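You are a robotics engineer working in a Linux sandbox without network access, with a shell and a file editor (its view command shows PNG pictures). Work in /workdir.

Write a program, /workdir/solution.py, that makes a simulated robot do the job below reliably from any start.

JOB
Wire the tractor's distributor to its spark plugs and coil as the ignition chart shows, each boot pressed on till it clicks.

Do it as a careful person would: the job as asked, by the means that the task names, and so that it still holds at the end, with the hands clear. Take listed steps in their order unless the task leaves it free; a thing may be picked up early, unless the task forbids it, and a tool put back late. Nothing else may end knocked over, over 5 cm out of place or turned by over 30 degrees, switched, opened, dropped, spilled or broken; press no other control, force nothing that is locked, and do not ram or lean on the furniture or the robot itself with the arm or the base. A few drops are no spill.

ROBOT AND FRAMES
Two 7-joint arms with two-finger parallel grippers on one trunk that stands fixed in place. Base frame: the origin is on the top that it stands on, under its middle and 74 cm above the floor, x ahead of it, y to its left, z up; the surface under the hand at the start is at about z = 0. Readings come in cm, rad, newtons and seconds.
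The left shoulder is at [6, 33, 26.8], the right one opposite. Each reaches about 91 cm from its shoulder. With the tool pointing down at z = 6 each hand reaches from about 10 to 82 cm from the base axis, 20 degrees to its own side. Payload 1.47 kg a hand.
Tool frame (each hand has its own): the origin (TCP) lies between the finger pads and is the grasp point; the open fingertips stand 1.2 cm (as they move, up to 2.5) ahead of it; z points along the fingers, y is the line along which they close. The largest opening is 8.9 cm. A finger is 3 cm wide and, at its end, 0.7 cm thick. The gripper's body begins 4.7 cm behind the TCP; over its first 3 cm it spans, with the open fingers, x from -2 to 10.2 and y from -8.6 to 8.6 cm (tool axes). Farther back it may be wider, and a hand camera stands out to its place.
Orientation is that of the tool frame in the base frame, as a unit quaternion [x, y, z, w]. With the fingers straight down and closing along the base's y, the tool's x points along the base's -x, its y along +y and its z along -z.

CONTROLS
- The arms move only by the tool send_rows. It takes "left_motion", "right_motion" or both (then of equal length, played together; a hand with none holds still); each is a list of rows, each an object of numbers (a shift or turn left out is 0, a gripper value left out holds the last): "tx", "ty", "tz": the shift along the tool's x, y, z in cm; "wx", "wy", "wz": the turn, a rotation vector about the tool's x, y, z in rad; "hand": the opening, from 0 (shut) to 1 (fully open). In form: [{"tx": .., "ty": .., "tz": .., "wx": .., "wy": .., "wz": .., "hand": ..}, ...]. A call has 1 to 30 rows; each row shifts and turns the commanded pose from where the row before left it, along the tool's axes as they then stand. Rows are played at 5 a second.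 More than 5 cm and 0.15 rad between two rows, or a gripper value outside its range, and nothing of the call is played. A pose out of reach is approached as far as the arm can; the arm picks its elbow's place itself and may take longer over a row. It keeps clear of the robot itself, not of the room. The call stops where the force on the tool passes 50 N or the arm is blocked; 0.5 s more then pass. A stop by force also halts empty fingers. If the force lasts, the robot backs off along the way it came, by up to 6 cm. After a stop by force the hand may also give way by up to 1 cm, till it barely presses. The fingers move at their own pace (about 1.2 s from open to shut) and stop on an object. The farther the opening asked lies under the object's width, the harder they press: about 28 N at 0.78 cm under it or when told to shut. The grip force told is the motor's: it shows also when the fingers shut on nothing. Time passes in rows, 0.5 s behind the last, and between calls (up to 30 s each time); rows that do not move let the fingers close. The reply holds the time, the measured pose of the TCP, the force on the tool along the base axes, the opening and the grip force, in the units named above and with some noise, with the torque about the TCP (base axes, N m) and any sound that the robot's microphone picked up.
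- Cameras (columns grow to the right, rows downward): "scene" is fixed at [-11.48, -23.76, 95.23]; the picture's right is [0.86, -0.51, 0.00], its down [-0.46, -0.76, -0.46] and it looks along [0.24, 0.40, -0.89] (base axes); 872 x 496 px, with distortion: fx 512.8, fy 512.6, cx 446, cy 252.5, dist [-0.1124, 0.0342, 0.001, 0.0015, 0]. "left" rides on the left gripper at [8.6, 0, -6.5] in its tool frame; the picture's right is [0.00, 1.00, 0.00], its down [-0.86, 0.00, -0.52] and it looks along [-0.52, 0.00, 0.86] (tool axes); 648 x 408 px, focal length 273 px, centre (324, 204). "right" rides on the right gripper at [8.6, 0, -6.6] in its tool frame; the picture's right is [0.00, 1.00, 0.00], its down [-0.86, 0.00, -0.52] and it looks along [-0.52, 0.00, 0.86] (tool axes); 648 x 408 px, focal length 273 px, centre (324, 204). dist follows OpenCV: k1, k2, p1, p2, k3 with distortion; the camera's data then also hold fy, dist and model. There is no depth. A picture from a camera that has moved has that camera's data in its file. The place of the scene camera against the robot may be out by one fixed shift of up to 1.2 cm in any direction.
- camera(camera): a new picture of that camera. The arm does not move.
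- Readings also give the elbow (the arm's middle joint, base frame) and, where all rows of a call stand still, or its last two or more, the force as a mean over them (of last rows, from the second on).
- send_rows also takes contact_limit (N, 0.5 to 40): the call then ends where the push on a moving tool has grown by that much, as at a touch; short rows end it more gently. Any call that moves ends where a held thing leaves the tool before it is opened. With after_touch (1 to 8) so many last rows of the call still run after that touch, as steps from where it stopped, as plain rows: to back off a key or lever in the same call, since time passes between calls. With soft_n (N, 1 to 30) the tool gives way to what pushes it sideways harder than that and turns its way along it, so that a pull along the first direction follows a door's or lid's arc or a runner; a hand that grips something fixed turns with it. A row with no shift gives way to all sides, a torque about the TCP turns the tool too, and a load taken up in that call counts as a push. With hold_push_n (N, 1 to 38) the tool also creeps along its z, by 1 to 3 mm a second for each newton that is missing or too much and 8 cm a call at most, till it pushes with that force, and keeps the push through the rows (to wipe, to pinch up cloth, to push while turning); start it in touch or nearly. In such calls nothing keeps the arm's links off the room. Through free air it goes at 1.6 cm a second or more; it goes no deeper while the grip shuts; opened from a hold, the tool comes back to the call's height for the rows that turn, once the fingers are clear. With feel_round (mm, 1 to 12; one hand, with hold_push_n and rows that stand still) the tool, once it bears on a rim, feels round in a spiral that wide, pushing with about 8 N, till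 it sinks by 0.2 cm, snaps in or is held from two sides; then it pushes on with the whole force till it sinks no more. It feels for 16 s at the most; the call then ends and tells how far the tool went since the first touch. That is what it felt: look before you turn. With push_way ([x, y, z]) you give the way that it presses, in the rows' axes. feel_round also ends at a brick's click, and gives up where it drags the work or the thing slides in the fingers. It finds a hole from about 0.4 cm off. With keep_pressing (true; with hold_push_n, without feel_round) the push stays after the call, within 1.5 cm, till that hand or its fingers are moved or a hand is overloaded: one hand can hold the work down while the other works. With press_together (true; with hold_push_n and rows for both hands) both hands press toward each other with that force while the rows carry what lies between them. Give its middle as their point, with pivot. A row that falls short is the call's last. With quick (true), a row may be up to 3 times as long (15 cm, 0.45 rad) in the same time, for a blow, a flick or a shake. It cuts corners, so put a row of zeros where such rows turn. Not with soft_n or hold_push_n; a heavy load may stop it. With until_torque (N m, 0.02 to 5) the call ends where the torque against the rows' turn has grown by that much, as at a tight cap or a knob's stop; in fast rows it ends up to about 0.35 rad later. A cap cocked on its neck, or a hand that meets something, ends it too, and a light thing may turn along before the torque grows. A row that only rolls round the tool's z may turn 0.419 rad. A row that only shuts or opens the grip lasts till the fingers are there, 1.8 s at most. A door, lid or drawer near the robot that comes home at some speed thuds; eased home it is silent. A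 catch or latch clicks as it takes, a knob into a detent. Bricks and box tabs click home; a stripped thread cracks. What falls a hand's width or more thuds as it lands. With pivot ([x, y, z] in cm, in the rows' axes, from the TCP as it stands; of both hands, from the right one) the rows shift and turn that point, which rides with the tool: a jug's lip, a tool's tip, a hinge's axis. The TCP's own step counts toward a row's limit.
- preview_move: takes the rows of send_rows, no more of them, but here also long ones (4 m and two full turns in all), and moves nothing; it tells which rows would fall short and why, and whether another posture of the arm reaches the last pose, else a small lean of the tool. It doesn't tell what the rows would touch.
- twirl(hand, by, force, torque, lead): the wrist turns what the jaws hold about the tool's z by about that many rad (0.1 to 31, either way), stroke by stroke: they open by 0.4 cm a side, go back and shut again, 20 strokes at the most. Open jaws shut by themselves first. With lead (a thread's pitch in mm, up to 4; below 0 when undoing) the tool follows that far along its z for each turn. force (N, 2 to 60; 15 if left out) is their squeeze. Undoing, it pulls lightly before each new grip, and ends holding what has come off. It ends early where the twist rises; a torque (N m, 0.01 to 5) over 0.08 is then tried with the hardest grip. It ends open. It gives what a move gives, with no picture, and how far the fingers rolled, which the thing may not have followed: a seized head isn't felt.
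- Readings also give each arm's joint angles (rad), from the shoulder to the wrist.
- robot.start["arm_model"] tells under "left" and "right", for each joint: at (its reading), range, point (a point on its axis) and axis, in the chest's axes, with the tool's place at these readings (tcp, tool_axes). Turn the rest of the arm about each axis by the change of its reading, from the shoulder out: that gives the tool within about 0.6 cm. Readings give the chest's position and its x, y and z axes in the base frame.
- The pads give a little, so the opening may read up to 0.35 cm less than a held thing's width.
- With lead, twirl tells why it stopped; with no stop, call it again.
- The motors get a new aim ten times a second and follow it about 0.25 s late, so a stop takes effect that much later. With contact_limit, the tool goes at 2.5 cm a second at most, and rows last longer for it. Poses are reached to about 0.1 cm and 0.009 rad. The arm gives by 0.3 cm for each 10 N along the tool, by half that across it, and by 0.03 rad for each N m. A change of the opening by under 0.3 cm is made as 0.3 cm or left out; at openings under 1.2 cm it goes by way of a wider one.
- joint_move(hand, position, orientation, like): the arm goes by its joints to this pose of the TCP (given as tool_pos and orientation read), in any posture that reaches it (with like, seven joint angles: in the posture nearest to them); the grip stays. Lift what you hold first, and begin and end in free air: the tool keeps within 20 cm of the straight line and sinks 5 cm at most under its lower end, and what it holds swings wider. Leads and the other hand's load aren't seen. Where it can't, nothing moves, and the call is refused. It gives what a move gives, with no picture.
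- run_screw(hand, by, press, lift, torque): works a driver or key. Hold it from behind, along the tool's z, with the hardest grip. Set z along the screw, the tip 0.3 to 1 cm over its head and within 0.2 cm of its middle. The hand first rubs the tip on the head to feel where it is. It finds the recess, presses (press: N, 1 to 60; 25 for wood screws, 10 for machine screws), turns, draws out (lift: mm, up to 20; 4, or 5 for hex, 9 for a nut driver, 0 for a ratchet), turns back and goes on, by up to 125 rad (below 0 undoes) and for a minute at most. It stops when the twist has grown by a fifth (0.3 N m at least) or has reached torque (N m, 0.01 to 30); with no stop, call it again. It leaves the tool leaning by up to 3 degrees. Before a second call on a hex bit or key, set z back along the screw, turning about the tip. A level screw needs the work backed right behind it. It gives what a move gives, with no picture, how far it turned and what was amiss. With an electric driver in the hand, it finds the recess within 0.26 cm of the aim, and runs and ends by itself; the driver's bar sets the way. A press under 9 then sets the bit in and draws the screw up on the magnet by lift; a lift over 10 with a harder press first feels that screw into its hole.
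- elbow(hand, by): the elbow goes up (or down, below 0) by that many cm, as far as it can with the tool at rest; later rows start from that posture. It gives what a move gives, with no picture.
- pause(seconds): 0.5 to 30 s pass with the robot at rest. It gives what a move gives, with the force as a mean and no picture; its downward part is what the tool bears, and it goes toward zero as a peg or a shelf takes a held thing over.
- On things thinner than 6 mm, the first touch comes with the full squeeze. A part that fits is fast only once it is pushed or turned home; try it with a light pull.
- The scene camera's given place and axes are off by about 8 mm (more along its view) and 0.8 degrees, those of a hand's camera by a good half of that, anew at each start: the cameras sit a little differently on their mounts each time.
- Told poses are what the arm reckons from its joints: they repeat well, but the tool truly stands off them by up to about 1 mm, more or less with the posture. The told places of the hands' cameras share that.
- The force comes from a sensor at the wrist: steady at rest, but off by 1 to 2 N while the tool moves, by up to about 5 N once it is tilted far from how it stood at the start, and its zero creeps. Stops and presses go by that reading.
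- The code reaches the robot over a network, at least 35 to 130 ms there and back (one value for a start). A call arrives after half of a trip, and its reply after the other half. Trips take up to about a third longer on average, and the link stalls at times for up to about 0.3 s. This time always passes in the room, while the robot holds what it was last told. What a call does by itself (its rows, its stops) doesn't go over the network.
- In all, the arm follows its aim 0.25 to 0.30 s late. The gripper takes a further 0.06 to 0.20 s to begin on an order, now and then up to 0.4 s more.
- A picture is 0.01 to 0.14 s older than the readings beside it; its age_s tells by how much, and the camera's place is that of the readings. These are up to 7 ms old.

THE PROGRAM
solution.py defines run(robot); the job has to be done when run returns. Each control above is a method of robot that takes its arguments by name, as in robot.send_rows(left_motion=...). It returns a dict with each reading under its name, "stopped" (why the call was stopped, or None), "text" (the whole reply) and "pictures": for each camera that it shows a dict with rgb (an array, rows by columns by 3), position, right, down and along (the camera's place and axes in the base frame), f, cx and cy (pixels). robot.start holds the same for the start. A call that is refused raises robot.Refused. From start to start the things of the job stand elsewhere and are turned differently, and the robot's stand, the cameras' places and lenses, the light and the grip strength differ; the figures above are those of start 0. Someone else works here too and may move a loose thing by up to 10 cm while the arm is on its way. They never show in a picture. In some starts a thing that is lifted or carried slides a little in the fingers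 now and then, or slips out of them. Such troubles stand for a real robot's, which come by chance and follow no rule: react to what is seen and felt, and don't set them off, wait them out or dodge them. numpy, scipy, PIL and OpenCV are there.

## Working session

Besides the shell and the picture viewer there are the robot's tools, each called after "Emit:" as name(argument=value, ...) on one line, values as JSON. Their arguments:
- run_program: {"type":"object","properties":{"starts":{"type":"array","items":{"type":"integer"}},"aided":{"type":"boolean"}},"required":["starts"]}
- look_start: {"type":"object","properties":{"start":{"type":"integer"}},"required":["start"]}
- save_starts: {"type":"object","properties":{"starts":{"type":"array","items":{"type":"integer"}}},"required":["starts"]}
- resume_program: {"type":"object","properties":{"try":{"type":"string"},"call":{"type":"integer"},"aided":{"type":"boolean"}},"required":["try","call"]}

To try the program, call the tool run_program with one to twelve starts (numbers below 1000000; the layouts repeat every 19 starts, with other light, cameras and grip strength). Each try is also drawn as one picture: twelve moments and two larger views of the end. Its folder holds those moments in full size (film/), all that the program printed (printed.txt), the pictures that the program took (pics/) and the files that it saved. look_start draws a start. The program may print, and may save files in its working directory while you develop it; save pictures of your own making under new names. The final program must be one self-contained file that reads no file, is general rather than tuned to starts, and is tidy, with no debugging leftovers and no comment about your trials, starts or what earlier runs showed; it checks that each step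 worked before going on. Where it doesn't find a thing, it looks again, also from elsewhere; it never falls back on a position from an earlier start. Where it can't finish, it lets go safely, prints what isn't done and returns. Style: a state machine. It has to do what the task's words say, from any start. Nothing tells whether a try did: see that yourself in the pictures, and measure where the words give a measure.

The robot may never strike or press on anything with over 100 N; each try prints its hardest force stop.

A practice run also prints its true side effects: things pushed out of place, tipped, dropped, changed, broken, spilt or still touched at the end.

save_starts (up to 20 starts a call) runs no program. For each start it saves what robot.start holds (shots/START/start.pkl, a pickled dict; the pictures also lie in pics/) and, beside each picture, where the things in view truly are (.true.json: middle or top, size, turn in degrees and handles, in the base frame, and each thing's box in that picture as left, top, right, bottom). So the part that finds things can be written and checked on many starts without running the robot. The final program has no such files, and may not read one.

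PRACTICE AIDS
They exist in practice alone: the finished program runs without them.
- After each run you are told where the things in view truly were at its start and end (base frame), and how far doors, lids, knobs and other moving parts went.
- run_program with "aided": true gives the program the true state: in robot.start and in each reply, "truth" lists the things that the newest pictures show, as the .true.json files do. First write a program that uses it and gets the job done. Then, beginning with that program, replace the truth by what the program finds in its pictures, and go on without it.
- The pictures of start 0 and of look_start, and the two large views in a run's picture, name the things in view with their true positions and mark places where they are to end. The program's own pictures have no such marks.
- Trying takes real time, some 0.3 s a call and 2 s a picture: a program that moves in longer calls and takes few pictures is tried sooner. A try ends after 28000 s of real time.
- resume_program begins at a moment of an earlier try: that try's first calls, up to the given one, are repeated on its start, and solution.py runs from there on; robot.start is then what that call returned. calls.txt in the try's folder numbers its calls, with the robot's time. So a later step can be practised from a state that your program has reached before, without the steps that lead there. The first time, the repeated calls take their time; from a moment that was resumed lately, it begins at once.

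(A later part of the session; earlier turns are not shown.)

```bash
cd /workdir && cat src/d_view.py src/e_find.py
```

```text
# ---------------------------------------------------------------- pictures

class View:
    """A picture from a hand's camera. Its pose follows the latest calibration of that camera."""

    def __init__(self, hand, picture):
        self.hand, self.rgb, self.f = hand, np.asarray(picture['rgb'], np.float32), picture['f']
        self.centre = np.array([picture['cx'], picture['cy']])
        axes = np.stack([picture['right'], picture['down'], picture['along']], 1)
        self.told = pose(picture['position'], Rotation.from_matrix(axes).as_matrix())
        self.value = self.rgb.max(2)
        self.black = 0.45 * np.percentile(self.value, 60)

    @property
    def pose(self):
        return self.told @ self.hand.correction

    @property
    def place(self):
        return self.pose[:3, 3]

    def project(self, points):
        camera = self.pose
        local = (np.asarray(points) - camera[:3, 3]) @ camera[:3, :3]
        return self.centre + self.f * local[..., :2] / np.maximum(local[..., 2:], 0.1)

    def sights(self, pixels):
        """Directions to the pixels, in the camera's own axes."""
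        flat = (np.reshape(pixels, (-1, 2)) - self.centre) / self.f
        return unit(np.c_[flat, np.ones(len(flat))])

    def rays(self, pixels):
        return self.sights(pixels) @ self.pose[:3, :3].T

    def at_height(self, pixel, z):
        ray = self.rays(pixel)[0]
        return self.place + ray * (z - self.place[2]) / min(ray[2], -0.01)

    def colours(self, points):
        """The colours seen at a grid of places; black outside the picture."""
        return cv2.remap(self.rgb, np.float32(self.project(points)), None, cv2.INTER_LINEAR)

    def features(self):
        grey = cv2.cvtColor(np.uint8(self.rgb), cv2.COLOR_RGB2GRAY)
        sift = cv2.SIFT_create(1500, contrastThreshold=0.02, enable_precise_upscale=True)
        keys, looks = sift.detectAndCompute(grey, None)
        return np.array([key.pt for key in keys]).reshape(-1, 2), looks

    def brass(self):
        """The middles of small brass-coloured spots."""
        red, green, blue = cv2.split(cv2.GaussianBlur(self.rgb, (0, 0), 0.6))
        yellow = np.maximum(green - blue - 0.5 * np.abs(red - 1.3 * green), 0)
        purity = np.maximum(green - blue, 0) / (green + blue + 30)
        smooth, strength = cv2.GaussianBlur(yellow, (0, 0), 1), np.sqrt(yellow * purity)
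        rise = cv2.morphologyEx(smooth, cv2.MORPH_TOPHAT, cv2.getStructuringElement(cv2.MORPH_ELLIPSE, (17, 17)))
        peaks = (smooth == cv2.dilate(smooth, np.ones((7, 7)))) & (rise > 10) & (purity > 0.2)
        spots = []
        for v, u in np.argwhere(peaks[10:-10, 10:-10]):
            patch = strength[v:v + 21, u:u + 21]
            patch = patch / cv2.GaussianBlur(patch, (0, 0), 0.8)[8:13, 8:13].max()
            labels = ndimage.label(patch > 0.62)[0]
            spot = labels == labels[10, 10]
            if labels[10, 10] and spot.sum() == spot[1:-1, 1:-1].sum():
                dv, du = ndimage.center_of_mass(np.clip(4 * patch - 2, 0, 1) * ndimage.binary_dilation(spot))
                spots.append((u + du, v + dv))
        return np.array(spots).reshape(-1, 2)


def crossing(a, ray_a, b, ray_b):
    """Where pairs of rays from a and b come closest, the angle they miss by, and the nearer one's length."""
    normal = np.cross(ray_a, ray_b)
    size = (normal ** 2).sum(-1) + 1e-12
    reach_a = (np.cross(b - a, ray_b) * normal).sum(-1) / size
    reach_b = (np.cross(b - a, ray_a) * normal).sum(-1) / size
    miss = ((b - a) * normal).sum(-1) / np.sqrt(size) / (np.hypot(reach_a, reach_b) + 1e-9)
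    points = (a + ray_a * reach_a[..., None] + b + ray_b * reach_b[..., None]) / 2
    return points, miss, np.minimum(reach_a, reach_b)


@functools.lru_cache(maxsize=None)
def matches(a, b):
    """Pixels of the same features in two views, without those that ride with the camera."""
    (pixels_a, looks_a), (pixels_b, looks_b) = a.features, b.features
    pairs = []
    if min(len(pixels_a), len(pixels_b)) > 1:
        pairs = [(m.queryIdx, m.trainIdx) for m, n in cv2.BFMatcher().knnMatch(looks_a, looks_b, k=2)
                 if m.distance < 0.75 * n.distance and norm(pixels_a[m.queryIdx] - pixels_b[m.trainIdx]) > 3]
    i, j = np.array(pairs, int).reshape(-1, 2).T
    return pixels_a[i], pixels_b[j]


def calibrate(hand):
    """Finds how the camera truly sits on the gripper: so that the rays to matched features meet."""
    ends = [[], []]
    for pair in itertools.combinations(hand.views, 2):
        for end, view, pixels in zip(ends, pair, matches(*pair)):
            end += [(view.told, sight) for sight in view.sights(pixels)]
    if len(ends[0]) < 100:
        raise Trouble(f'too few features for the {hand.side} camera')
    ends = [[np.array(column) for column in zip(*end)] for end in ends]

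    def meet(six, use=slice(None)):
        rays = []
        for told, sights in ends:
            cameras = told[use] @ nudge(six)
            rays += [cameras[:, :3, 3], np.einsum('nij,nj->ni', cameras[:, :3, :3], sights[use])]
        return crossing(*rays)

    six, f, spread = np.zeros(6), hand.views[0].f, np.repeat([2, 0.04], 3)
    for gate in (12, 4, 1.5):
        points, miss, reach = meet(six)
        good = (np.abs(miss) * f < gate) & (reach > 8) & (reach < 70) & (points[:, 2] > -3)
        six = least_squares(lambda x: np.r_[meet(x, good)[1] * f, x / spread], six, loss='soft_l1',
                            f_scale=gate / 5, x_scale=spread).x
    if good.sum() < 100:
        raise Trouble(f'the pictures of the {hand.side} camera do not agree')
    hand.correction = nudge(six)


# ---------------------------------------------------------------- finding the chart and the terminals

FIRING_ORDER = (1, 3, 4, 2)     # on the chart: clockwise from above, beginning at the tower with the white ring
RING_RADIUS, RING_DEPTH, DIGIT_DEPTH = 1.05, 2.55, 3.85     # depths count down from a terminal's tip


def find_chart(views):
    """Fits a leaning plane to the features above the bench and follows its paper to both ends."""
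    cloud = []
    for a, b in itertools.combinations(views, 2):
        ray_a, ray_b = (view.rays(pixels) for view, pixels in zip((a, b), matches(a, b)))
        points, miss, reach = crossing(a.place, ray_a, b.place, ray_b)
        sure = (np.abs(miss) * a.f < 1) & (reach > 8) & (reach < 80) & ((ray_a * ray_b).sum(1) < 0.99)
        cloud += [p for p in points[sure] if 3 < p[2] < 40]
    cloud = np.array(cloud).reshape(-1, 3)
    if len(cloud) < 50:
        raise Trouble('the chart is not found')
    trios = cloud[np.random.default_rng(0).integers(len(cloud), size=(3000, 3))]
    normals = unit(np.cross(trios[:, 1] - trios[:, 0], trios[:, 2] - trios[:, 0]) + 1e-9)
    lying_on = np.abs(cloud @ normals.T - (normals * trios[:, 0]).sum(1)) < 0.4
    face = cloud[lying_on[:, (lying_on.sum(0) * (np.abs(np.abs(normals[:, 2]) - 0.45) < 0.3)).argmax()]]
    if len(face) < 50:
        raise Trouble('the chart is not found')
    middle = face.mean(0)
    normal = np.linalg.svd(face - middle, full_matrices=False)[2][2]
    normal *= np.sign(normal[2])
    along = unit(np.cross([0, 0, 1], normal))
    upward = np.cross(normal, along)
    steps, heights = np.arange(-45, 45, 0.5), np.arange(1, 40, 0.5)
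    grid = middle + steps[:, None, None] * along + ((heights - middle[2]) / upward[2])[:, None] * upward
    seen = np.array([view.colours(grid) for view in views if (view.place - middle) @ normal > 5])
    lit = seen.max(-1) > 70
    pale = lit & (np.ptp(seen, axis=-1) < 0.09 * seen.sum(-1))
    paper = ndimage.binary_closing(pale.sum(0) > 0.7 * lit.sum(0) + 0.4, np.ones((3, 3)))
    paper = ndimage.label(ndimage.binary_opening(ndimage.binary_fill_holes(paper), np.ones((4, 4))))[0]
    paper = paper == np.bincount(paper.ravel(), paper.ravel() > 0).argmax()
    low, high = steps[paper.sum(1) > 0.25 * paper.sum(1).max()][[0, -1]]
    top = max(heights[paper.sum(0) > 0.25 * paper.sum(0).max()][-1], np.percentile(face[:, 2], 95)) + 1
    ridge = middle + along * (low + high) / 2 + upward * (top - middle[2]) / upward[2]
    return Chart(pose(ridge) @ turn('z', bearing(along)), (high - low) / 2 + 0.7, math.acos(normal[2]))


def find_tips(views):
    """Places at which brass spots from several views meet, the best supported first."""
    views = [view for view in views if len(view.brass)]
    guesses = [np.zeros((0, 3))]
    for a, b in itertools.combinations(views, 2):
        ray_a, ray_b = a.rays(a.brass)[:, None], b.rays(b.brass)[None]
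        points, miss, reach = crossing(a.place, ray_a, b.place, ray_b)
        wide = (ray_a * ray_b).sum(-1) < 0.98
        guesses.append(points[wide & (np.abs(miss) * a.f < 1.2) & (reach > 8) & (reach < 55) & (points[..., 2] > 4)])
    guesses = np.concatenate(guesses)
    misses = [norm(view.project(guesses)[:, None] - view.brass, axis=2) for view in views]
    tips = []
    while len(guesses):
        votes = sum(np.clip(1.5 - miss.min(1) / 2, 0, 1) for miss in misses)
        best = votes.argmax()
        if votes[best] < 2.7:
            break
        weights, pulls = np.zeros((3, 3)), np.zeros(3)
        for view, miss in zip(views, misses):
            spot = miss[best].argmin()
            if miss[best, spot] < 3:
                ray = view.rays(view.brass[spot])[0]
                weight = (np.eye(3) - np.outer(ray, ray)) / norm(guesses[best] - view.place) ** 2
                weights, pulls = weights + weight, pulls + weight @ view.place
                miss[:, spot] = np.inf
        tip = np.linalg.solve(weights, pulls)
        if all(norm(tip - other) > 1 for other in tips):
            tips.append(tip)
    return tips


def group_tips(tips):
    """Sorts the tips into the cap's centre, its four towers (clockwise), the row of plugs and the coil's."""
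    def level_with(tip, among):
        return [p for p in among if p is not tip and abs(p[2] - tip[2]) < 0.6]

    for centre in tips:
        towers = sorted(level_with(centre, tips), key=lambda p: norm(p - centre))[:4]
        spokes = [p - centre for p in towers]
        if len(towers) == 4 and norm(sum(spokes)) < 1.2 and np.ptp(norm(spokes, axis=1)) < 0.7:
            break
    else:
        raise Trouble('the distributor is not found')
    towers.sort(key=lambda p: -bearing(p - centre))
    others = [p for p in tips if norm(p - centre) > norm(spokes[-1]) + 1]
    for first, last in itertools.combinations(others, 2):
        thirds = np.linspace(first, last, 4)
        plugs = [min(others, key=lambda p: norm(p - spot)) for spot in thirds]
        if norm(last - first) > 9 and abs(last[2] - first[2]) < 0.8 and norm(plugs - thirds, axis=1).max() < 0.6:
            break
    else:
        raise Trouble('the spark plugs are not found')
    others = [p for p in others if segment_gap(p, first, last) > 3]
    for coil in others:
        beside = [p for p in others if p is not coil and norm(p[:2] - coil[:2]) < 3]
        if beside and all(p[2] < coil[2] - 0.5 for p in beside):
            return centre, towers, plugs, coil
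    raise Trouble('the coil is not found')


def ringed_tower(towers, views):
    """Which tower has the white ring round its foot."""
    def whiteness(tip, view):
        round_it = np.radians(bearing(view.place - tip) + np.linspace(-60, 60, 13))
        spokes = np.stack([np.cos(round_it), np.sin(round_it), 0 * round_it], 1)
        band = tip - [0, 0, RING_DEPTH] + (RING_RADIUS + np.linspace(-0.15, 0.15, 5))[:, None, None] * spokes
        return np.median(view.colours(band)[..., 1:].min(-1).max(0))

    seen = np.array([[whiteness(tip, view) for tip in towers] for view in views])
    seen = seen[(seen > 20).all(1)]
    if len(seen) >= 3:
        scores = np.median(seen / np.median(seen, axis=1, keepdims=True), axis=0)
        if scores.max() > 1.25 * np.sort(scores)[-2]:
            return scores.argmax()
    raise Trouble('the white ring is not made out')


def numbered_plugs(plugs, views):
    """The plugs in the order of the digits beside them."""
    along = unit((plugs[-1] - plugs[0]) * [1, 1, 0])
    across, pitch = np.cross(along, [0, 0, 1]), norm(plugs[1] - plugs[0])
    steps = np.arange(-pitch / 2, pitch / 2, 0.1)
    grid = steps[None, :, None] * along + steps[:, None, None] * across - [0, 0, DIGIT_DEPTH]
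    patches = [[view.colours(tip + grid).min(-1) for view in views if norm(view.place - tip) < 36] for tip in plugs]

    def likeness(digit, quarters, tip_patches):
        ink = cv2.putText(np.zeros((110, 100), np.uint8), str(digit), (20, 85), cv2.FONT_HERSHEY_SIMPLEX, 3, 255, 12)
        glyph = np.rot90(cv2.GaussianBlur(cv2.resize(np.float32(ink), (20, 22), interpolation=cv2.INTER_AREA), (0, 0), 0.7), quarters)
        fits = [cv2.matchTemplate(patch, glyph.copy(), cv2.TM_CCOEFF_NORMED).max() for patch in tip_patches]
        return np.mean(np.sort(fits + [0, 0])[-2:])

    forward, backward = (max(sum(likeness(d, quarters, p) for d, p in zip(digits, patches)) for quarters in range(4))
                         for digits in ((1, 2, 3, 4), (4, 3, 2, 1)))
    if abs(forward - backward) < 0.2:
        raise Trouble('the numbers of the plugs are not made out')
    return plugs if forward > backward else plugs[::-1]
```

```bash
cd /workdir && cat src/f_boot.py src/g_plan.py
```

```text
# ---------------------------------------------------------------- finding the boots and leads

def circles(axis, height, sections):
    """Points on circles round the x or z axis of a boot; each section is a place on that axis and a radius."""
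    t = np.linspace(0, 2 * np.pi, 24, endpoint=False)
    points = np.concatenate([np.c_[r * np.cos(t), r * np.sin(t), np.full(24, at)] for at, r in sections])
    return (points if axis == 'z' else points[:, ::-1]) + [0, 0, height]


BOOT_PARTS = (circles('z', 0, [(0, 0.88), (3.45, 0.9), (3.7, 0.7)]), circles('x', 2.9, [(0.5, 0.58), (1.9, 0.45)]))
CABLE_ROOT = circles('x', 2.9, [(1.9, 0.35)])
BOOT_HEIGHT, GRIP_HEIGHT = 3.7, 2.6
PINCH = pose((0, 0, GRIP_HEIGHT))
BOOT_MIDDLE, BOOT_OUTLET = np.array([0, 0, 1.9]), np.array([1.9, 0, 2.9])


@dataclass(eq=False)
class Lead:
    colour: str
    ends: list      # where the middles of its boots are, the one nearer the robot first


def cable_masks(rgb):
    red, green, blue = np.moveaxis(rgb, -1, 0)
    return {'orange': (red > 80) & (green < 0.63 * red) & (blue < 0.7 * green),
            'blue': (blue > 60) & (blue > 1.35 * green) & (blue > 1.3 * red)}


def outline(view, boot):
    """Points of the boot (in its own frame) along its outline in the view, and the outline's normals there."""
    flats = [np.float32(view.project(apply(boot, part))) for part in BOOT_PARTS]
    hulls = [cv2.convexHull(flat, returnPoints=False)[:, 0] for flat in flats]
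    points, normals = [], []
    for k, (part, flat, hull) in enumerate(zip(BOOT_PARTS, flats, hulls)):
        loop = np.append(hull, hull[0])
        sides = np.diff(flat[loop], axis=0)
        run = np.r_[0, np.cumsum(norm(sides, axis=1))]
        at = np.linspace(0, run[-1], 40 if k else 80, endpoint=False)
        spots = np.stack([np.interp(at, run, column) for column in part[loop].T], 1)
        sides = sides[np.minimum(np.searchsorted(run, at, 'right') - 1, len(sides) - 1)]
        other = flats[1 - k][hulls[1 - k]]
        free = [cv2.pointPolygonTest(other, tuple(p), True) < -0.7 for p in view.project(apply(boot, spots))]
        points.append(spots[free])
        normals.append(unit(sides[free, ::-1] * [1, -1] + 1e-9))
    eye = unit(apply(inv(boot), view.place) - BOOT_OUTLET)
    if 0.25 < eye[0] < 0.9:
        near = CABLE_ROOT[unit(CABLE_ROOT - BOOT_OUTLET) @ unit(eye * [0, 1, 1]) > 0.7]
        points.append(near)
        normals.append(unit(view.project(apply(boot, near + [0.3, 0, 0])) - view.project(apply(boot, near))))
    return np.concatenate(points), np.concatenate(normals)


def edges(view, boot, reach):
    """Looks across the outline, up to reach cm, for the step from black to lighter.

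    Gives the outline's points and normals where there is one, the pixels of the steps, and the share found."""
    points, normals = outline(view, boot)
    pixels = view.project(apply(boot, points))
    span = int(np.clip(round(reach * view.f / norm(boot[:3, 3] - view.place)), 2, 30))
    steps = np.arange(-span - 2, span + 2.1, 0.5)
    lines = np.float32(pixels[:, None] + steps[:, None] * normals[:, None])
    profile = cv2.remap(view.value, lines, None, cv2.INTER_LINEAR)
    inner, outer, slope = profile[:, :-8], profile[:, 8:], profile[:, 6:-2] - profile[:, 2:-6]
    fitting = (inner > 0) & (inner < 1.15 * view.black) & (outer > np.maximum(1.5 * inner + 10, view.black))
    best = (slope * fitting * (1 - 0.4 * np.abs(steps[4:-4]) / span)).argmax(1)
    found = fitting[np.arange(len(best)), best]
    weight = np.maximum(slope, 0) ** 2 * (np.abs(np.arange(slope.shape[1]) - best[:, None]) <= 3) + 1e-9
    pixels = pixels + normals * (weight @ steps[4:-4] / weight.sum(1))[:, None]
    return points[found], normals[found], pixels[found], found.mean()


def fit_boot(views, guess, doubt=None, reaches=(0.8, 0.5, 0.3, 0.2)):
    """Moves the boot from guess till its outline lies on the edges in the views.

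    doubt gives a new pose's distances from what is expected, in standard deviations.
    Returns the pose and the share of the outline that lies on an edge in each view."""
    boot = guess
    for reach in reaches:
        found = [edges(view, boot, reach) for view in views]

        def misses(T):
            return [((view.project(apply(T, points)) - pixels) * normals).sum(1)
                    for view, (points, normals, pixels, _) in zip(views, found)]

        def residuals(T):
            near = six_of(inv(boot) @ T) / [1, 1, 1, 0.5, 0.5, 0.5]
            return np.concatenate(misses(T)), np.r_[near, doubt(T) if doubt else []]

        fitted = boot
        for _ in range(3):
            edge, prior = residuals(fitted)
            weight = np.r_[0.7 / np.hypot(1, edge / (5 * reach)) ** 2, np.ones(len(prior))]
            now = np.r_[edge, prior]
            slopes = np.stack([np.concatenate(residuals(fitted @ nudge(d))) - now for d in np.eye(6) * 1e-3], 1) * 1e3
            fitted = fitted @ nudge(-np.linalg.lstsq(slopes * weight[:, None], now * weight, rcond=None)[0])
        boot = fitted
    shares = [share * (np.abs(miss) < 1).mean() if len(miss) else 0 for miss, (*_, share) in zip(misses(boot), found)]
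    return boot, np.array(shares)


def cable_share(views, boot, colour):
    """In what share of the views the cable shows where it should leave the boot."""
    root = apply(boot, BOOT_OUTLET + np.linspace(0.1, 0.9, 5)[:, None] * [1, 0, 0])
    return np.mean([cable_masks(view.colours(root[None]))[colour].any() for view in views])


def find_boot(views, guesses, colour):
    """The best of the fits from the guesses, or None if no two views bear it out."""
    def rated(boot, shares):
        return np.sort(shares)[-3:].mean() + 0.3 * cable_share(views, boot, colour), np.sort(shares)[-2], boot

    rough = [rated(*fit_boot(views, guess, reaches=(1, 0.5, 0.3))) for guess in guesses]
    _, second, boot = rated(*fit_boot(views, max(rough, key=lambda fit: fit[0])[2], reaches=(0.3, 0.2, 0.2)))
    return boot if second > 0.55 and cable_share(views, boot, colour) > 0.3 else None


def standing(middle):
    """Guesses for an upright boot whose outlet may point anywhere."""
    return [pose(middle) @ turn('z', yaw) @ pose(-BOOT_MIDDLE) for yaw in range(0, 360, 45)]


def held_boot(view, gripped):
    """Where the boot's mouth is in the tool's frame, or None if it isn't made out.

    Since it was gripped it may have slid and tipped between the pads. The camera sees tipping poorly, so only half
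    of that is believed."""
    tool = view.told @ inv(view.hand.mount)

    def doubt(boot):
        change = six_of(inv(gripped @ PINCH) @ inv(tool) @ boot @ PINCH)
        return change / [0.08, 0.05, 0.5, 0.005, 0.12, 0.3]

    guesses = [tool @ gripped @ pose((0, 0, -slide)) for slide in (0, 0.7, 1.4)]
    fits = [fit_boot([view], guess, doubt, (0.5, 0.3, 0.2)) for guess in guesses]
    boot, shares = max(fits, key=lambda fit: fit[1][0] - 0.001 * (doubt(fit[0]) ** 2).sum())
    return gripped @ pose((inv(tool @ gripped) @ boot)[:3, 3] * [0.5, 0, 1]) if shares[0] > 0.15 else None


def cable_ends(view):
    """For each stretch of cable in the view: its colour and the places of the boot-sized black blobs it touches."""
    black = cv2.morphologyEx(np.uint8(view.value < view.black), cv2.MORPH_OPEN, np.ones((3, 3)))
    _, blobs, stats, middles = cv2.connectedComponentsWithStats(black)
    places = np.array([view.at_height(pixel, 2.7) for pixel in middles])
    reach = norm(places - view.place, axis=1)
    area = stats[:, cv2.CC_STAT_AREA] * (reach / view.f) ** 2 * ((places - view.place) @ view.pose[:3, 2] / reach) ** 3
    sized = (area > 2) & (area < 10) & (reach < 60)
    for colour, mask in cable_masks(view.rgb).items():
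        count, stretches, sizes, _ = cv2.connectedComponentsWithStats(cv2.dilate(np.uint8(mask), np.ones((3, 3))))
        for k in range(1, count):
            if sizes[k, cv2.CC_STAT_AREA] > 40:
                touched = np.unique(blobs[cv2.dilate(np.uint8(stretches == k), np.ones((5, 5))) > 0])
                yield colour, [places[i] for i in touched if sized[i]]


def find_leads(views):
    """The leads on the bench: pairs of boots, each seen several times, that a view shows joined by a cable."""
    stretches = [stretch for view in views for stretch in cable_ends(view)]
    leads = []
    for colour in sorted({colour for colour, _ in stretches}):
        own = [ends for seen, ends in stretches if seen == colour]
        boots = np.array([end for ends in own for end in ends])
        pairs = np.array([sorted(ends, key=lambda end: norm(end[:2])) for ends in own
                          if len(ends) == 2 and norm(ends[0] - ends[1]) > 10])
        while len(pairs):
            best = pairs[(norm(pairs[:, None] - pairs, axis=3).max(2) < 2).sum(1).argmax()]
            sightings = [boots[norm(boots - end, axis=1) < 2] for end in best]
            if min(map(len, sightings)) > 1:
                leads.append(Lead(colour, [np.median(places, 0) for places in sightings]))
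            pairs = pairs[norm(pairs - best, axis=2).min(1) > 2.5]
    return leads


# ---------------------------------------------------------------- planning a boot's way

SEAT_DEPTH = 2.1        # how far below a terminal's tip the mouth of a seated boot lies
PAD_AHEAD = 1.2         # from the TCP to the middle of the pads when they hold a boot
HOVER = 5.2             # height of a carried boot over its seat
CABLE_REACH = 36        # the farthest that the two boots of a lead may be apart
LEANS = [(abs(angle) / 4, pose((0, 0, 1)) @ turn('x', angle) @ pose((0, 0, -1))) for angle in (0, -7, 7, -13, 13)]


@dataclass(eq=False)
class Terminal:
    name: str
    tip: np.ndarray
    boot: np.ndarray = None     # the pose of the boot on it, once that has clicked

    def seat(self, heading):
        return pose(self.tip - [0, 0, SEAT_DEPTH]) @ turn('z', heading)


@dataclass(eq=False)
class Task:
    """One boot that has to go on a terminal; mate is the task of the lead's other end."""
    colour: str
    place: np.ndarray
    terminal: Terminal
    mate: 'Task' = None
    setbacks: int = 0

    @property
    def done(self):
        return self.terminal.boot is not None


@dataclass
class Plan:
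    grip: np.ndarray        # the tool's pose in the boot's frame
    lean: np.ndarray        # how the closing fingers tip the boot on its peg
    seat: np.ndarray
    approach: np.ndarray    # postures down to the boot
    carry: np.ndarray       # postures from the lift to above the seat


def outlet_costs(task, terminals, room):
    """How bad each direction of the outlet is, for the cable and for the terminals still to be wired."""
    tip = task.terminal.tip
    if not task.mate.done:
        return {bearing(task.mate.place - tip) + off: (off / 8) ** 2 for off in (0, -15, 15, -30, 30)}
    others = [t for t in terminals if t is not task.terminal]
    tips, bare = np.array([t.tip[:2] for t in others]), np.array([t.boot is None for t in others])
    near = norm(tips - tip[:2], axis=1)
    columns = np.array([hand.chain.shoulder[:2] for hand in room.hands])
    mate = task.mate.terminal
    costs = {}
    for heading in bearing(tips[near.argmin()] - tip[:2]) + np.arange(0, 360, 15):
        out = apply(task.terminal.seat(heading), (8, 0, 0))[:2]
        lacks = np.r_[4 * (2.3 + bare - segment_gap(tips, tip[:2], out)),
                      4 * (3.5 - segment_gap(tips[bare & (near < 7)], out, mate.tip[:2])),
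                      9 - np.minimum(segment_gap(columns, tip[:2], out), segment_gap(columns, out, mate.tip[:2]))]
        costs[heading] = (wrap(heading - bearing(mate.boot[:, 0])) / 30) ** 2 + (np.maximum(lacks, 0) ** 2).sum()
    return costs


def carry_ways(boot, seat, swing, height):
    """Ways for a boot to above its seat, upright and turning by swing: rows of x, y, z and heading."""
    start, end = boot[:3, 3] + [0, 0, np.clip(height - boot[2, 3], 0, 6)], seat[:3, 3] + [0, 0, HOVER]
    across = unit(np.cross(end - start, [0, 0, 1]) + 1e-9)
    count = max(2, math.ceil(norm(end - start) / 6), math.ceil(abs(swing) / 22))
    t = np.linspace(0, 1, count + 1)
    for bulge, haste in itertools.product((0, 5, -5, 10, -10, 15, -15, 20, -20), (0, 0.7, -0.7)):
        places = start + np.outer(t, end - start) + np.outer(4 * t * (1 - t), across * bulge)
        places[1:, 2] = np.interp(norm(places[1:, :2] - start[:2], axis=1), [0, 8], [start[2], max(height, start[2])])
        headings = bearing(boot[:, 0]) + swing * (t + haste * t * (1 - t))
        yield np.c_[places, headings]


def grips_on(boot, hand):
    """The grips by which the hand can take an upright boot, each with its cost and with how it tips the boot."""
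    for side, tilt in itertools.product((0, 180), (0, -15, -25)):
        grip = pointing_down((0, 0, GRIP_HEIGHT), side, tilt) @ pose((0, 0, -PAD_AHEAD))
        cost, lean = min(((hand.room.postures(hand, boot @ T @ grip)[1].min(initial=np.inf) + cost, T)
                          for cost, T in LEANS), key=lambda option: option[0])
        yield cost - tilt / 8 + side / 360, grip, lean


def plan_task(task, boot, hand, terminals, held=None):
    """The best grip on the boot (unless it is held), direction for its outlet and way to its terminal, or None."""
    room = hand.room
    anchor = task.mate.terminal.tip if task.mate.done else task.mate.place
    height = task.terminal.tip[2] - SEAT_DEPTH + HOVER + 2.3 * task.mate.done
    outlets = outlet_costs(task, terminals, room)
    options = []
    for at_boot, grip, lean in grips_on(boot, hand) if held is None else [(0, inv(held), None)]:
        for heading in sorted(outlets, key=outlets.get)[:6]:
            seat = task.terminal.seat(heading)
            at_seat = room.postures(hand, seat @ grip)[1].min(initial=np.inf)
            short = wrap(heading - bearing(boot[:, 0]))
            for swing in (short, short - math.copysign(360, short)):
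                fixed = outlets[heading] + (swing / 180) ** 2 + at_boot + at_seat
                if abs(swing) < 250 and fixed < np.inf:
                    options.append((fixed, grip, lean, seat, swing))

    def roughness(way, grip):
        """A cheap cost of a way, from the gripper's clearance and the cable's stretch alone."""
        tools = [pose(row[:3]) @ turn('z', row[3]) @ grip for row in way]
        centres = np.array([apply(T, BALLS[GRIPPER, 1:4]) for T in tools])
        gaps = np.minimum(room.chart_gap(centres, RADII[GRIPPER]), room.stand_gap(centres, RADII[GRIPPER]) + 1)
        stretch = norm(way[:, :3] + BOOT_MIDDLE - anchor, axis=1)
        return (0.03 * (np.maximum(8 - gaps, 0) ** 2).sum() + 0.05 * norm(np.diff(way[:, :3], axis=0), axis=1).sum()
                + 2 * max(stretch.max() - max(CABLE_REACH, stretch[0], stretch[-1]), 0) ** 2), tools

    trials = []
    for fixed, grip, lean, seat, swing in sorted(options, key=lambda option: option[0])[:30]:
        ways = sorted((roughness(way, grip) for way in carry_ways(boot, seat, swing, height)), key=lambda way: way[0])
        trials += [(fixed + rough + rank / 2, grip, lean, seat, tools) for rank, (rough, tools) in enumerate(ways[:5])]
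    best, least = None, np.inf
    for fixed, grip, lean, seat, tools in sorted(trials, key=lambda trial: trial[0]):
        if fixed + 1 > least:
            break
        approach = [raised(boot @ lean @ grip, h) for h in (11, 7.5, 4, 0, 3)] if held is None else []
        ending = [raised(seat @ grip, h) for h in (HOVER, 0, 7)]
        postures, cost = room.thread(hand, approach + tools + ending, onward=held is not None)
        if fixed + cost / 8 < least:
            best, least = Plan(grip, lean, seat, postures[:3], postures[len(approach):-2]), fixed + cost / 8
    return best
```

```bash
cd /workdir && cat src/h_job.py; cat dev/mk.sh dev/hook.py dev/spy.py dev/s2.py dev/s5.py dev/s6.py
```

```text
# ---------------------------------------------------------------- the job

# Where a hand looks from in the survey: x, y from the middle of the bench toward its own side, heading, tilt.
STATIONS = ((22, 38, 270, 10), (22, 31, 240, 0), (26, 18, 180, 5), (22, 10, 90, 10), (24, -4, 90, 15),
            (26, -6, 170, 0), (22, -16, 110, -10))
BENCH_MIDDLE, SURVEY_HEIGHT = 20, 37
OPEN, AJAR = 0.42, 0.3
FINGERTIP_AHEAD = 2.4       # of the TCP, when the fingers are shut
RIM = 1.75                  # a boot that stays higher than this over its seat has not gone over the terminal
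DABS = [(0, 0), (0.35, 0), (-0.35, 0), (0, 0.3), (0, -0.3), (0.7, 0), (-0.7, 0),
        (0.4, 0.4), (-0.4, -0.4), (0.4, -0.4), (-0.4, 0.4)]
LOOKS, SETBACKS = 4, 6


class Job:
    """The state machine: each state is a method that returns the next one, or raises Trouble."""

    def __init__(self, robot):
        self.room = Room()
        self.room.hands = [Hand(robot, side, self.room) for side in ('left', 'right')]
        self.leads, self.tips, self.terminals, self.tasks, self.close_views = [], [], [], [], []
        self.task = self.hand = self.plan = self.boot = self.held = None
        self.rounds, self.zero = 0, np.zeros(3)

    @property
    def views(self):
        return [view for hand in self.room.hands for view in hand.views]

    def use(self, hand):
        """Makes this the working hand, with the other out of its way."""
        for other in self.room.hands:
            if other is not hand:
                other.rest()
        self.hand = hand

    # ------------------------------------------------------------ getting to know the bench

    def survey(self):
        """Looks over the bench from high up, for the chart and the leads."""
        for hand in self.room.hands:
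            hand.rise()
        for hand, sign in zip(self.room.hands[::-1], (-1, 1)):
            self.use(hand)
            for x, y, heading, tilt in STATIONS:
                place = (x + 3 * self.rounds, BENCH_MIDDLE + sign * (y + 4 * self.rounds), SURVEY_HEIGHT)
                if hand.visit([pointing_down(place, sign * heading, tilt)]):
                    hand.views.append(hand.look())
        for hand in self.room.hands:
            calibrate(hand)
        self.room.chart = find_chart(self.views)
        self.leads, self.tips = find_leads(self.views), find_tips(self.views)
        if sorted(lead.colour for lead in self.leads) != ['blue'] + 4 * ['orange']:
            raise Trouble('the five leads are not found')
        if len(self.tips) < 5:
            raise Trouble('the terminals are not found')
        self.room.floor = np.median(self.tips, 0)[2] + 6.5
        return self.study

    def study(self):
        """Looks closely at the terminals and gives each boot its own."""
        for hand in self.room.hands:
            self.use(hand)
            hand.views += hand.look_round(np.mean(self.tips, 0), 14 + 2 * self.rounds, 4)
            calibrate(hand)
        centre, towers, plugs, coil = group_tips(find_tips(self.views))
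        first = ringed_tower(towers, [view for view in self.views if norm(view.place - centre) < 32])
        plugs = numbered_plugs(plugs, self.views)
        pairs = [(Terminal(f'plug {n}', plugs[n - 1]), Terminal(f'tower {n}', towers[(first + FIRING_ORDER.index(n)) % 4]))
                 for n in (4, 3, 2, 1)]
        pairs.append((Terminal('the coil', coil), Terminal('the centre tower', centre)))
        self.terminals = [terminal for pair in pairs for terminal in pair]
        self.room.posts = [(tip, 7, tip[2] - 0.5) for tip in plugs] + [(centre, 5, centre[2] + 1.8), (coil, 2.5, coil[2] + 1.8)]
        orange = [lead for lead in self.leads if lead.colour == 'orange']
        blue = [lead for lead in self.leads if lead.colour == 'blue']
        order = linear_sum_assignment([[norm(lead.ends[1] - plug.tip) ** 2 for lead in orange] for plug, _ in pairs[:4]])[1]
        for lead, pair in zip([orange[i] for i in order] + blue, pairs):
            first, second = (Task(lead.colour, end, terminal) for end, terminal in zip(lead.ends, pair))
            first.mate, second.mate = second, first
            self.tasks += [first, second]
        return self.choose

    # ------------------------------------------------------------ one boot

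    def choose(self):
        left = [task for task in self.tasks if not task.done and max(task.setbacks, task.mate.setbacks) < SETBACKS]
        self.task = left[0] if left else None
        return self.locate if left else self.finish

    def locate(self):
        task = self.task
        self.use(min(self.room.hands, key=lambda hand: norm(hand.chain.shoulder - task.place)))
        self.hand.rise()
        self.close_views = []
        for _ in range(2):
            self.close_views += self.hand.look_round(task.place, 16, 2, self.close_views)
            self.boot = find_boot(self.close_views, standing(task.place), task.colour)
            if self.boot is not None:
                return self.prepare
        raise Trouble('the boot is not made out')

    def prepare(self):
        self.plan = plan_task(self.task, self.boot, self.hand, self.terminals)
        if self.plan is None:
            raise Trouble('there is no way to the terminal')
        return self.grasp

    def grasp(self):
        hand, plan = self.hand, self.plan
        if not hand.travel(plan.approach[0]):
            raise Trouble('there is no way to the boot')
        hand.grip(OPEN)
        hand.follow(plan.approach[1:])
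        self.boot = find_boot(self.close_views + [hand.look()], [self.boot], self.task.colour)
        if self.boot is None:
            raise Trouble('the boot is no longer where it was')
        goal = self.boot @ plan.lean @ plan.grip
        hand.move_freely(raised(goal, 3.5))
        if not hand.move(goal, 0.7, contact_limit=10):
            raise Trouble('the fingers met something beside the boot')
        hand.grip(0.0)
        if not 1.45 < hand.width < 2.15:
            raise Trouble('the fingers did not close on the boot')
        self.held = inv(plan.grip)
        hand.move(raised(hand.aim, 3), 1)
        self.check_hold()
        return self.carry

    def check_hold(self):
        """Looks at the held boot, and takes note of where it has moved to between the pads."""
        if self.hand.width < 1.2:
            raise Trouble('the boot has slipped out')
        seen = held_boot(self.hand.look(), inv(self.plan.grip))
        self.held = self.held if seen is None else seen

    def replan(self):
        gripped = inv(self.plan.grip)
        plan = plan_task(self.task, self.hand.tool @ gripped, self.hand, self.terminals, gripped)
        if plan is None:
            raise Trouble('there is no way on with the boot')
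        self.plan = plan
        return self.carry

    def carry(self):
        self.hand.follow(self.plan.carry)
        self.check_hold()
        return self.engage

    def push(self, goal, deepest, limit):
        """Pushes down in short steps, giving way sideways, till the boot clicks, the tool is that far over goal
        or the force has reached limit; tells whether the boot has clicked."""
        hand = self.hand
        while 'snap' not in hand.sounds:
            load, height = hand.force - self.zero, hand.tool[2, 3] - goal[2, 3]
            if load[2] > limit or height < deepest or hand.aim[2, 3] < goal[2, 3] - 3:
                return False
            hand.move(pose(np.r_[0.018 * load[:2], -0.25]) @ hand.aim)
        return True

    def engage(self):
        """Brings the boot's mouth over the terminal, dabbing round it where the rim catches."""
        hand = self.hand
        hand.sounds.clear()
        for dab in DABS:
            goal = self.plan.seat @ pose((*dab, 0)) @ inv(self.held)
            hand.move_freely(raised(goal, SEAT_DEPTH + 0.7))
            self.zero = hand.force
            hand.move(raised(goal, 1), 0.2, contact_limit=5)
            self.push(goal, RIM - 0.2, 12)
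            if hand.width < 1.2:
                raise Trouble('the boot has slipped out')
            if hand.tool[2, 3] - goal[2, 3] < RIM:
                return self.press
            hand.move(raised(hand.aim, 1))
        raise Trouble('the boot does not go over the terminal')

    def press(self):
        """Pushes the boot home. Halfway, the pads are brought right over the terminal, which rights a tipped boot."""
        hand, seat = self.hand, self.plan.seat
        goal = seat @ inv(self.held)
        if not self.push(goal, 0.3, 12):
            for _ in range(2):
                off = (seat @ self.plan.grip - hand.tool)[:3, 3] @ seat[:3, 0]
                if abs(off) > 0.15:
                    hand.move(pose(off * seat[:3, 0]) @ hand.aim, 0.2)
                log('     right %.2f' % off, (hand.force - self.zero) @ seat[:3, :3])
        if self.push(goal, -0.6, 41):
            self.task.terminal.boot = seat
        return self.release

    def ease(self):
        self.hand.move(raised(self.hand.aim, 0.025 * max(self.hand.force[2] - self.zero[2], 0)))

    def release(self):
        hand, seat = self.hand, self.plan.seat
        self.ease()
        hand.grip(AJAR)
        self.held, self.task.place = None, apply(seat, BOOT_MIDDLE)
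        hand.move(raised(hand.aim, 4), 1.5)
        boot, shares = fit_boot([hand.look()], seat, reaches=(0.5, 0.3, 0.2))
        log('     seated', shares, boot[:3, 3] - seat[:3, 3], np.degrees(six_of(inv(seat) @ boot)[3:]))
        return self.choose if self.task.done else self.tamp

    def tamp(self):
        """Presses the boot home from above with the shut fingers."""
        hand, seat = self.hand, self.plan.seat
        goal = pose(apply(seat, (0, 0, BOOT_HEIGHT)), hand.aim[:3, :3]) @ pose((0, 0, -FINGERTIP_AHEAD))
        hand.move_freely(raised(goal, 3))
        hand.grip(0.0)
        self.zero = hand.force
        hand.move(goal, 0.2, contact_limit=5)
        clicked = self.push(goal, -0.6, 40)
        hand.move(raised(goal, 3))
        hand.grip(AJAR)
        if not clicked:
            raise Trouble('the boot does not click')
        self.task.terminal.boot = seat
        return self.choose

    # ------------------------------------------------------------ setbacks and the end

    def recover(self, state):
        """The state to go on with after a setback in this one."""
        if not self.tasks:
            self.rounds += 1
            return state if self.rounds < LOOKS else self.finish
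        if self.task is None:
            return None
        self.task.setbacks += 1
        if self.held is not None and self.hand.width > 1.2:
            return self.replan if self.task.setbacks < SETBACKS else self.set_down
        self.held = None
        return self.withdraw if self.task.setbacks < SETBACKS else self.choose

    def withdraw(self):
        self.hand.grip(OPEN)
        self.hand.move(raised(self.hand.aim, 2))
        return self.choose

    def set_down(self):
        raise NotImplementedError

    def finish(self):
        self.task = None
        for hand in self.room.hands:
            hand.rest()


def run(robot):
    job = Job(robot)
    state = job.survey
    while state:
        try:
            state = state()
        except (Trouble, robot.Refused) as trouble:
            print(f'{state.__name__}: {trouble}')
            state = job.recover(state)
cd /workdir; cat src/*.py > solution.py; if [ "$1" = s0 ]; then cat dev/hook.py >> solution.py; elif [ -n "$1" ]; then cat dev/hook.py dev/spy.py dev/$1.py >> solution.py; fi
_LOG = open('log.txt', 'w')
np.set_printoptions(precision=2, suppress=True, linewidth=200)
def log(*a): print(*a, file=_LOG); _LOG.flush()
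def prime(robot):
    """after a resume: give robot.start both hands' pictures and readings"""
    pics = {s: robot.camera(camera=s)['pictures'][s] for s in ('left', 'right')}
    rep = robot.pause(seconds=0.5)
    robot.start.update({k: v for k, v in rep.items() if k != 'pictures'}); robot.start['pictures'] = pics
    if 'arm_model' not in robot.start: log('no arm model', list(robot.start))
STOP_AFTER = 2
SHOTS = []
import time, traceback, pickle
_TR = {}
class Spy:
    """wraps the robot: keeps the newest truth and time"""
    def __init__(s, r): s._r = r; s.start = r.start; s.Refused = r.Refused; s.t = 0; s.n = 0; s.truth = None; s.rep = r.start
    def __getattr__(s, k):
        f = getattr(s._r, k)
        def g(**a):
            s.n += 1
            try: rep = f(**a)
            except s._r.Refused as e:
                s.n -= 1; log('   #%d REFUSED' % s.n, k, np.array(s.rep[a['hand'] + '_joint angles']) if 'hand' in a else '', np.array(a.get('like', 0)), np.array(a.get('position', 0))); raise
            s.t = rep.get('time', s.t); s.rep = {**s.rep, **rep}
            if k == 'joint_move' and np.abs(np.array(rep[a['hand'] + '_joint angles']) - a['like']).max() > 0.45: log('   #%d DEVIATED' % s.n, np.array(a['like']), np.array(rep[a['hand'] + '_joint angles']))
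            if rep.get('truth'): s.truth = rep['truth']
            if rep.get('stopped') or rep.get('heard'): log('   #%d' % s.n, k, (rep.get('stopped') or '')[:90] if 'as much as was asked' not in str(rep.get('stopped')) else 'touch', 'heard', rep.get('heard'))
            return rep
        return g
def show(T): return '%s yaw %.0f lean %s' % (T[:3, 3].round(2), bearing(T[:, 0]), np.degrees(T[:2, 2]).round(0))
def true_boot(spy, p):
    if not spy.truth: return None
    bs = [t for t in spy.truth if 'boot' in t['name']]
    if not bs: return None
    t = min(bs, key=lambda t: norm(np.array(t['centre']) - p))
    return t['centre'], t.get('yaw'), t.get('tilt')
_hb = held_boot
def held_boot(view, expected):
    r = _hb(view, expected)
    if r is None: log('     held: not made out')
    else:
        d = (inv(expected) @ r)[:3, 3]
        B = view.told @ inv(view.hand.mount) @ r
        log('     held change', d, 'centre', apply(B, (0.5, 0, 1.9)), 'true', true_boot(_TR['spy'], B[:3, 3]))
    return r
_fb = find_boot
def find_boot(views, guesses, colour):
    r = _fb(views, guesses, colour)
    log('     find_boot', len(views), None if r is None else (show(r), apply(r, (0.5, 0, 1.9)), 'true', true_boot(_TR['spy'], r[:3, 3])))
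    return r
_pt = plan_task
def plan_task(task, boot, hand, terminals, held=None):
    p = _pt(task, boot, hand, terminals, held)
    if p:
        P, Rr, _ = hand.chain.frames(p.carry); psi = np.degrees(np.unwrap(np.arctan2(-Rr[:, 1, 0], -Rr[:, 0, 0])))
        log('     plan', hand.side, 'toward' if p.grip[0, 0] > 0 else 'away', 'tilt %.0f' % np.degrees(np.arccos(-p.grip[2, 2])), 'lean %.0f' % (np.degrees(six_of(p.lean)[3]) if p.lean is not None else 0), 'outlet %.0f' % bearing(p.seat[:, 0]), 'psi %.0f..%.0f' % (psi[0], psi[-1]), 'mid', P[len(P) // 2].round(0))
    return p
_push = Job.push
def push(self, *a):
    h = self.hand; mv = h.move; tr = []
    def move(*x, **k):
        r = mv(*x, **k); tr.append((h.tool[2, 3] - a[0][2, 3], *(h.force - self.zero))); return r
    h.move = move
    tr.append((h.tool[2, 3] - a[0][2, 3], *(h.force - self.zero)))
    try: r = _push(self, *a)
    finally: h.move = mv
    log('     push', r, ' '.join('%.2f:%.0f,%.0f,%.0f' % t for t in tr), 'w %.2f' % h.width)
    return r
Job.push = push
def run(robot):
    spy = _TR['spy'] = Spy(robot)
    job = Job(spy)
    state = job.survey
    while state:
        t0 = time.process_time()
        log('#%d t=%.0f' % (spy.n, spy.t), state.__name__, job.task.terminal.name if job.task else '')
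        try:
            nxt = state()
        except (Trouble, robot.Refused) as e:
            log('   TROUBLE', e); print(state.__name__, job.task.terminal.name if job.task else '', e)
            if job.task and job.task.setbacks >= STOP_AFTER: break
            state = job.recover(state); continue
        except Exception:
            log(traceback.format_exc()); print(traceback.format_exc()[-300:]); break
        if state.__name__ == 'study':
            for t in job.terminals: log('     ', t.name, t.tip)
            log('     chart', show(job.room.chart.frame), job.room.chart.half_width)
        state = nxt
        if nxt == job.finish and SHOTS:
            job.use(job.room.hands[1]); job.hand.rise()
            for p, psi, tilt in SHOTS:
                if job.hand.visit([pointing_down(p, psi, tilt)]): job.hand.look()
    print('time', spy.t, 'calls', spy.n)
def run(robot):
    spy = _TR['spy'] = Spy(robot)
    job = Job(spy)
    rng = np.random.default_rng(int(abs(robot.start['right_joint angles'][0]) * 1e3 + robot.start['pictures']['left']['rgb'].sum()) % 99991)
    state, samples, plan = job.survey, [], {}
    while state:
        log('#%d t=%.0f' % (spy.n, spy.t), state.__name__, job.task.terminal.name if job.task else '')
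        try:
            if state == job.carry:
                t = job.task
                if t.mate.done or rng.uniform() < 0.4:
                    h = job.hand; frac = rng.uniform(0.05, 1) ** 1.3; k = max(1, round(frac * (len(job.plan.carry) - 1)))
                    h.follow(job.plan.carry[:k + 1]); at = apply(h.tool @ job.held, BOOT_MIDDLE)
                    h.grip(0.3); spy.pause(seconds=1); h.rise(); h.look()
                    known = [x.place for x in job.tasks if x is not t]
                    def free_boot():
                        bs = [b for b in spy.truth if 'boot' in b['name'] and norm(np.array(known) - b['centre'], axis=1).min() > 1.3]
                        return bs[0] if bs else None
                    views = h.look_round(at * [1, 1, 0] + [0, 0, 5], 24, 3); b = free_boot()
                    if b: views += h.look_round(np.array(b['centre']), 16, 3); b = free_boot() or b
                    log('DROP', t.terminal.name, 'frac %.2f' % (k / (len(job.plan.carry) - 1)), 'at', at, '->', b and (b['centre'], b.get('yaw'), b.get('tilt')))
                    samples.append(dict(name=t.terminal.name, colour=t.colour, at=at, truth=b, known=known, side=h.side, correction=h.correction, mount=h.mount,
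                                        views=[dict(rgb=np.uint8(v.rgb), f=v.f, centre=v.centre, told=v.told) for v in views]))
                    pickle.dump(samples, open('drops.pkl', 'wb'))
                    if b: t.place = np.array(b['centre'])
                    t.setbacks = 99; job.held = None; state = job.choose; continue
            state = state()
        except (Trouble, robot.Refused) as e:
            log('   TROUBLE', e)
            if job.task: job.task.setbacks = 99; job.held = None; job.hand.grip(0.4); state = job.choose
            else: state = job.recover(state)
SAMPLES = []
_hb2 = held_boot
def held_boot(view, gripped):
    SAMPLES.append(dict(rgb=np.uint8(view.rgb), f=view.f, centre=view.centre, told=view.told, side=view.hand.side, correction=view.hand.correction, mount=view.hand.mount,
                        gripped=gripped, delta=_TR.get('delta'), slide=_TR.get('slide'), truth=true_boot(_TR['spy'], (view.told @ inv(view.hand.mount) @ gripped)[:3, 3]), colour=_TR['job'].task.colour))
    pickle.dump(SAMPLES, open('held.pkl', 'wb'))
    return _hb2(view, gripped)
_fb2 = find_boot
def find_boot(views, guesses, colour):
    r = _fb2(views, guesses, colour)
    if r is not None and len(guesses) == 1:
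        job = _TR['job']; rng = _TR['rng']
        for _ in range(20):
            d = rng.choice([-12, 12, 12, -20, 20, 20]) if not job.task.setbacks else 0; sl = rng.choice([0, 0.3, 0.8]) if d else 0
            f = r @ pose((0, 0, sl)) @ PINCH @ turn('y', -d) @ inv(PINCH)
            q, c = job.room.postures(job.hand, f @ job.plan.lean @ job.plan.grip)
            if len(q) and c[np.abs(q - job.plan.approach[-1]).max(1) < 0.7].min(initial=99) < 3: break
        else: f, d, sl = r, 0, 0
        _TR['delta'], _TR['slide'] = d, sl
        log('     DELTA', d, 'slide', sl, 'mouth', (inv(f) @ r)[:3, 3])
        return f
    return r
def run(robot):
    spy = _TR['spy'] = Spy(robot)
    job = _TR['job'] = Job(spy)
    _TR['rng'] = np.random.default_rng(int(robot.start['pictures']['left']['rgb'].sum()) % 99991)
    state = job.survey
    while state:
        log('#%d t=%.0f' % (spy.n, spy.t), state.__name__, job.task.terminal.name if job.task else '')
        try:
            state = state()
        except (Trouble, robot.Refused) as e:
            log('   TROUBLE', e); print(state.__name__, job.task.terminal.name if job.task else '', e)
            if job.task and job.task.setbacks >= 1: job.task.setbacks = 99; job.held = None; job.hand.grip(0.4); state = job.choose
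            else: state = job.recover(state)
```

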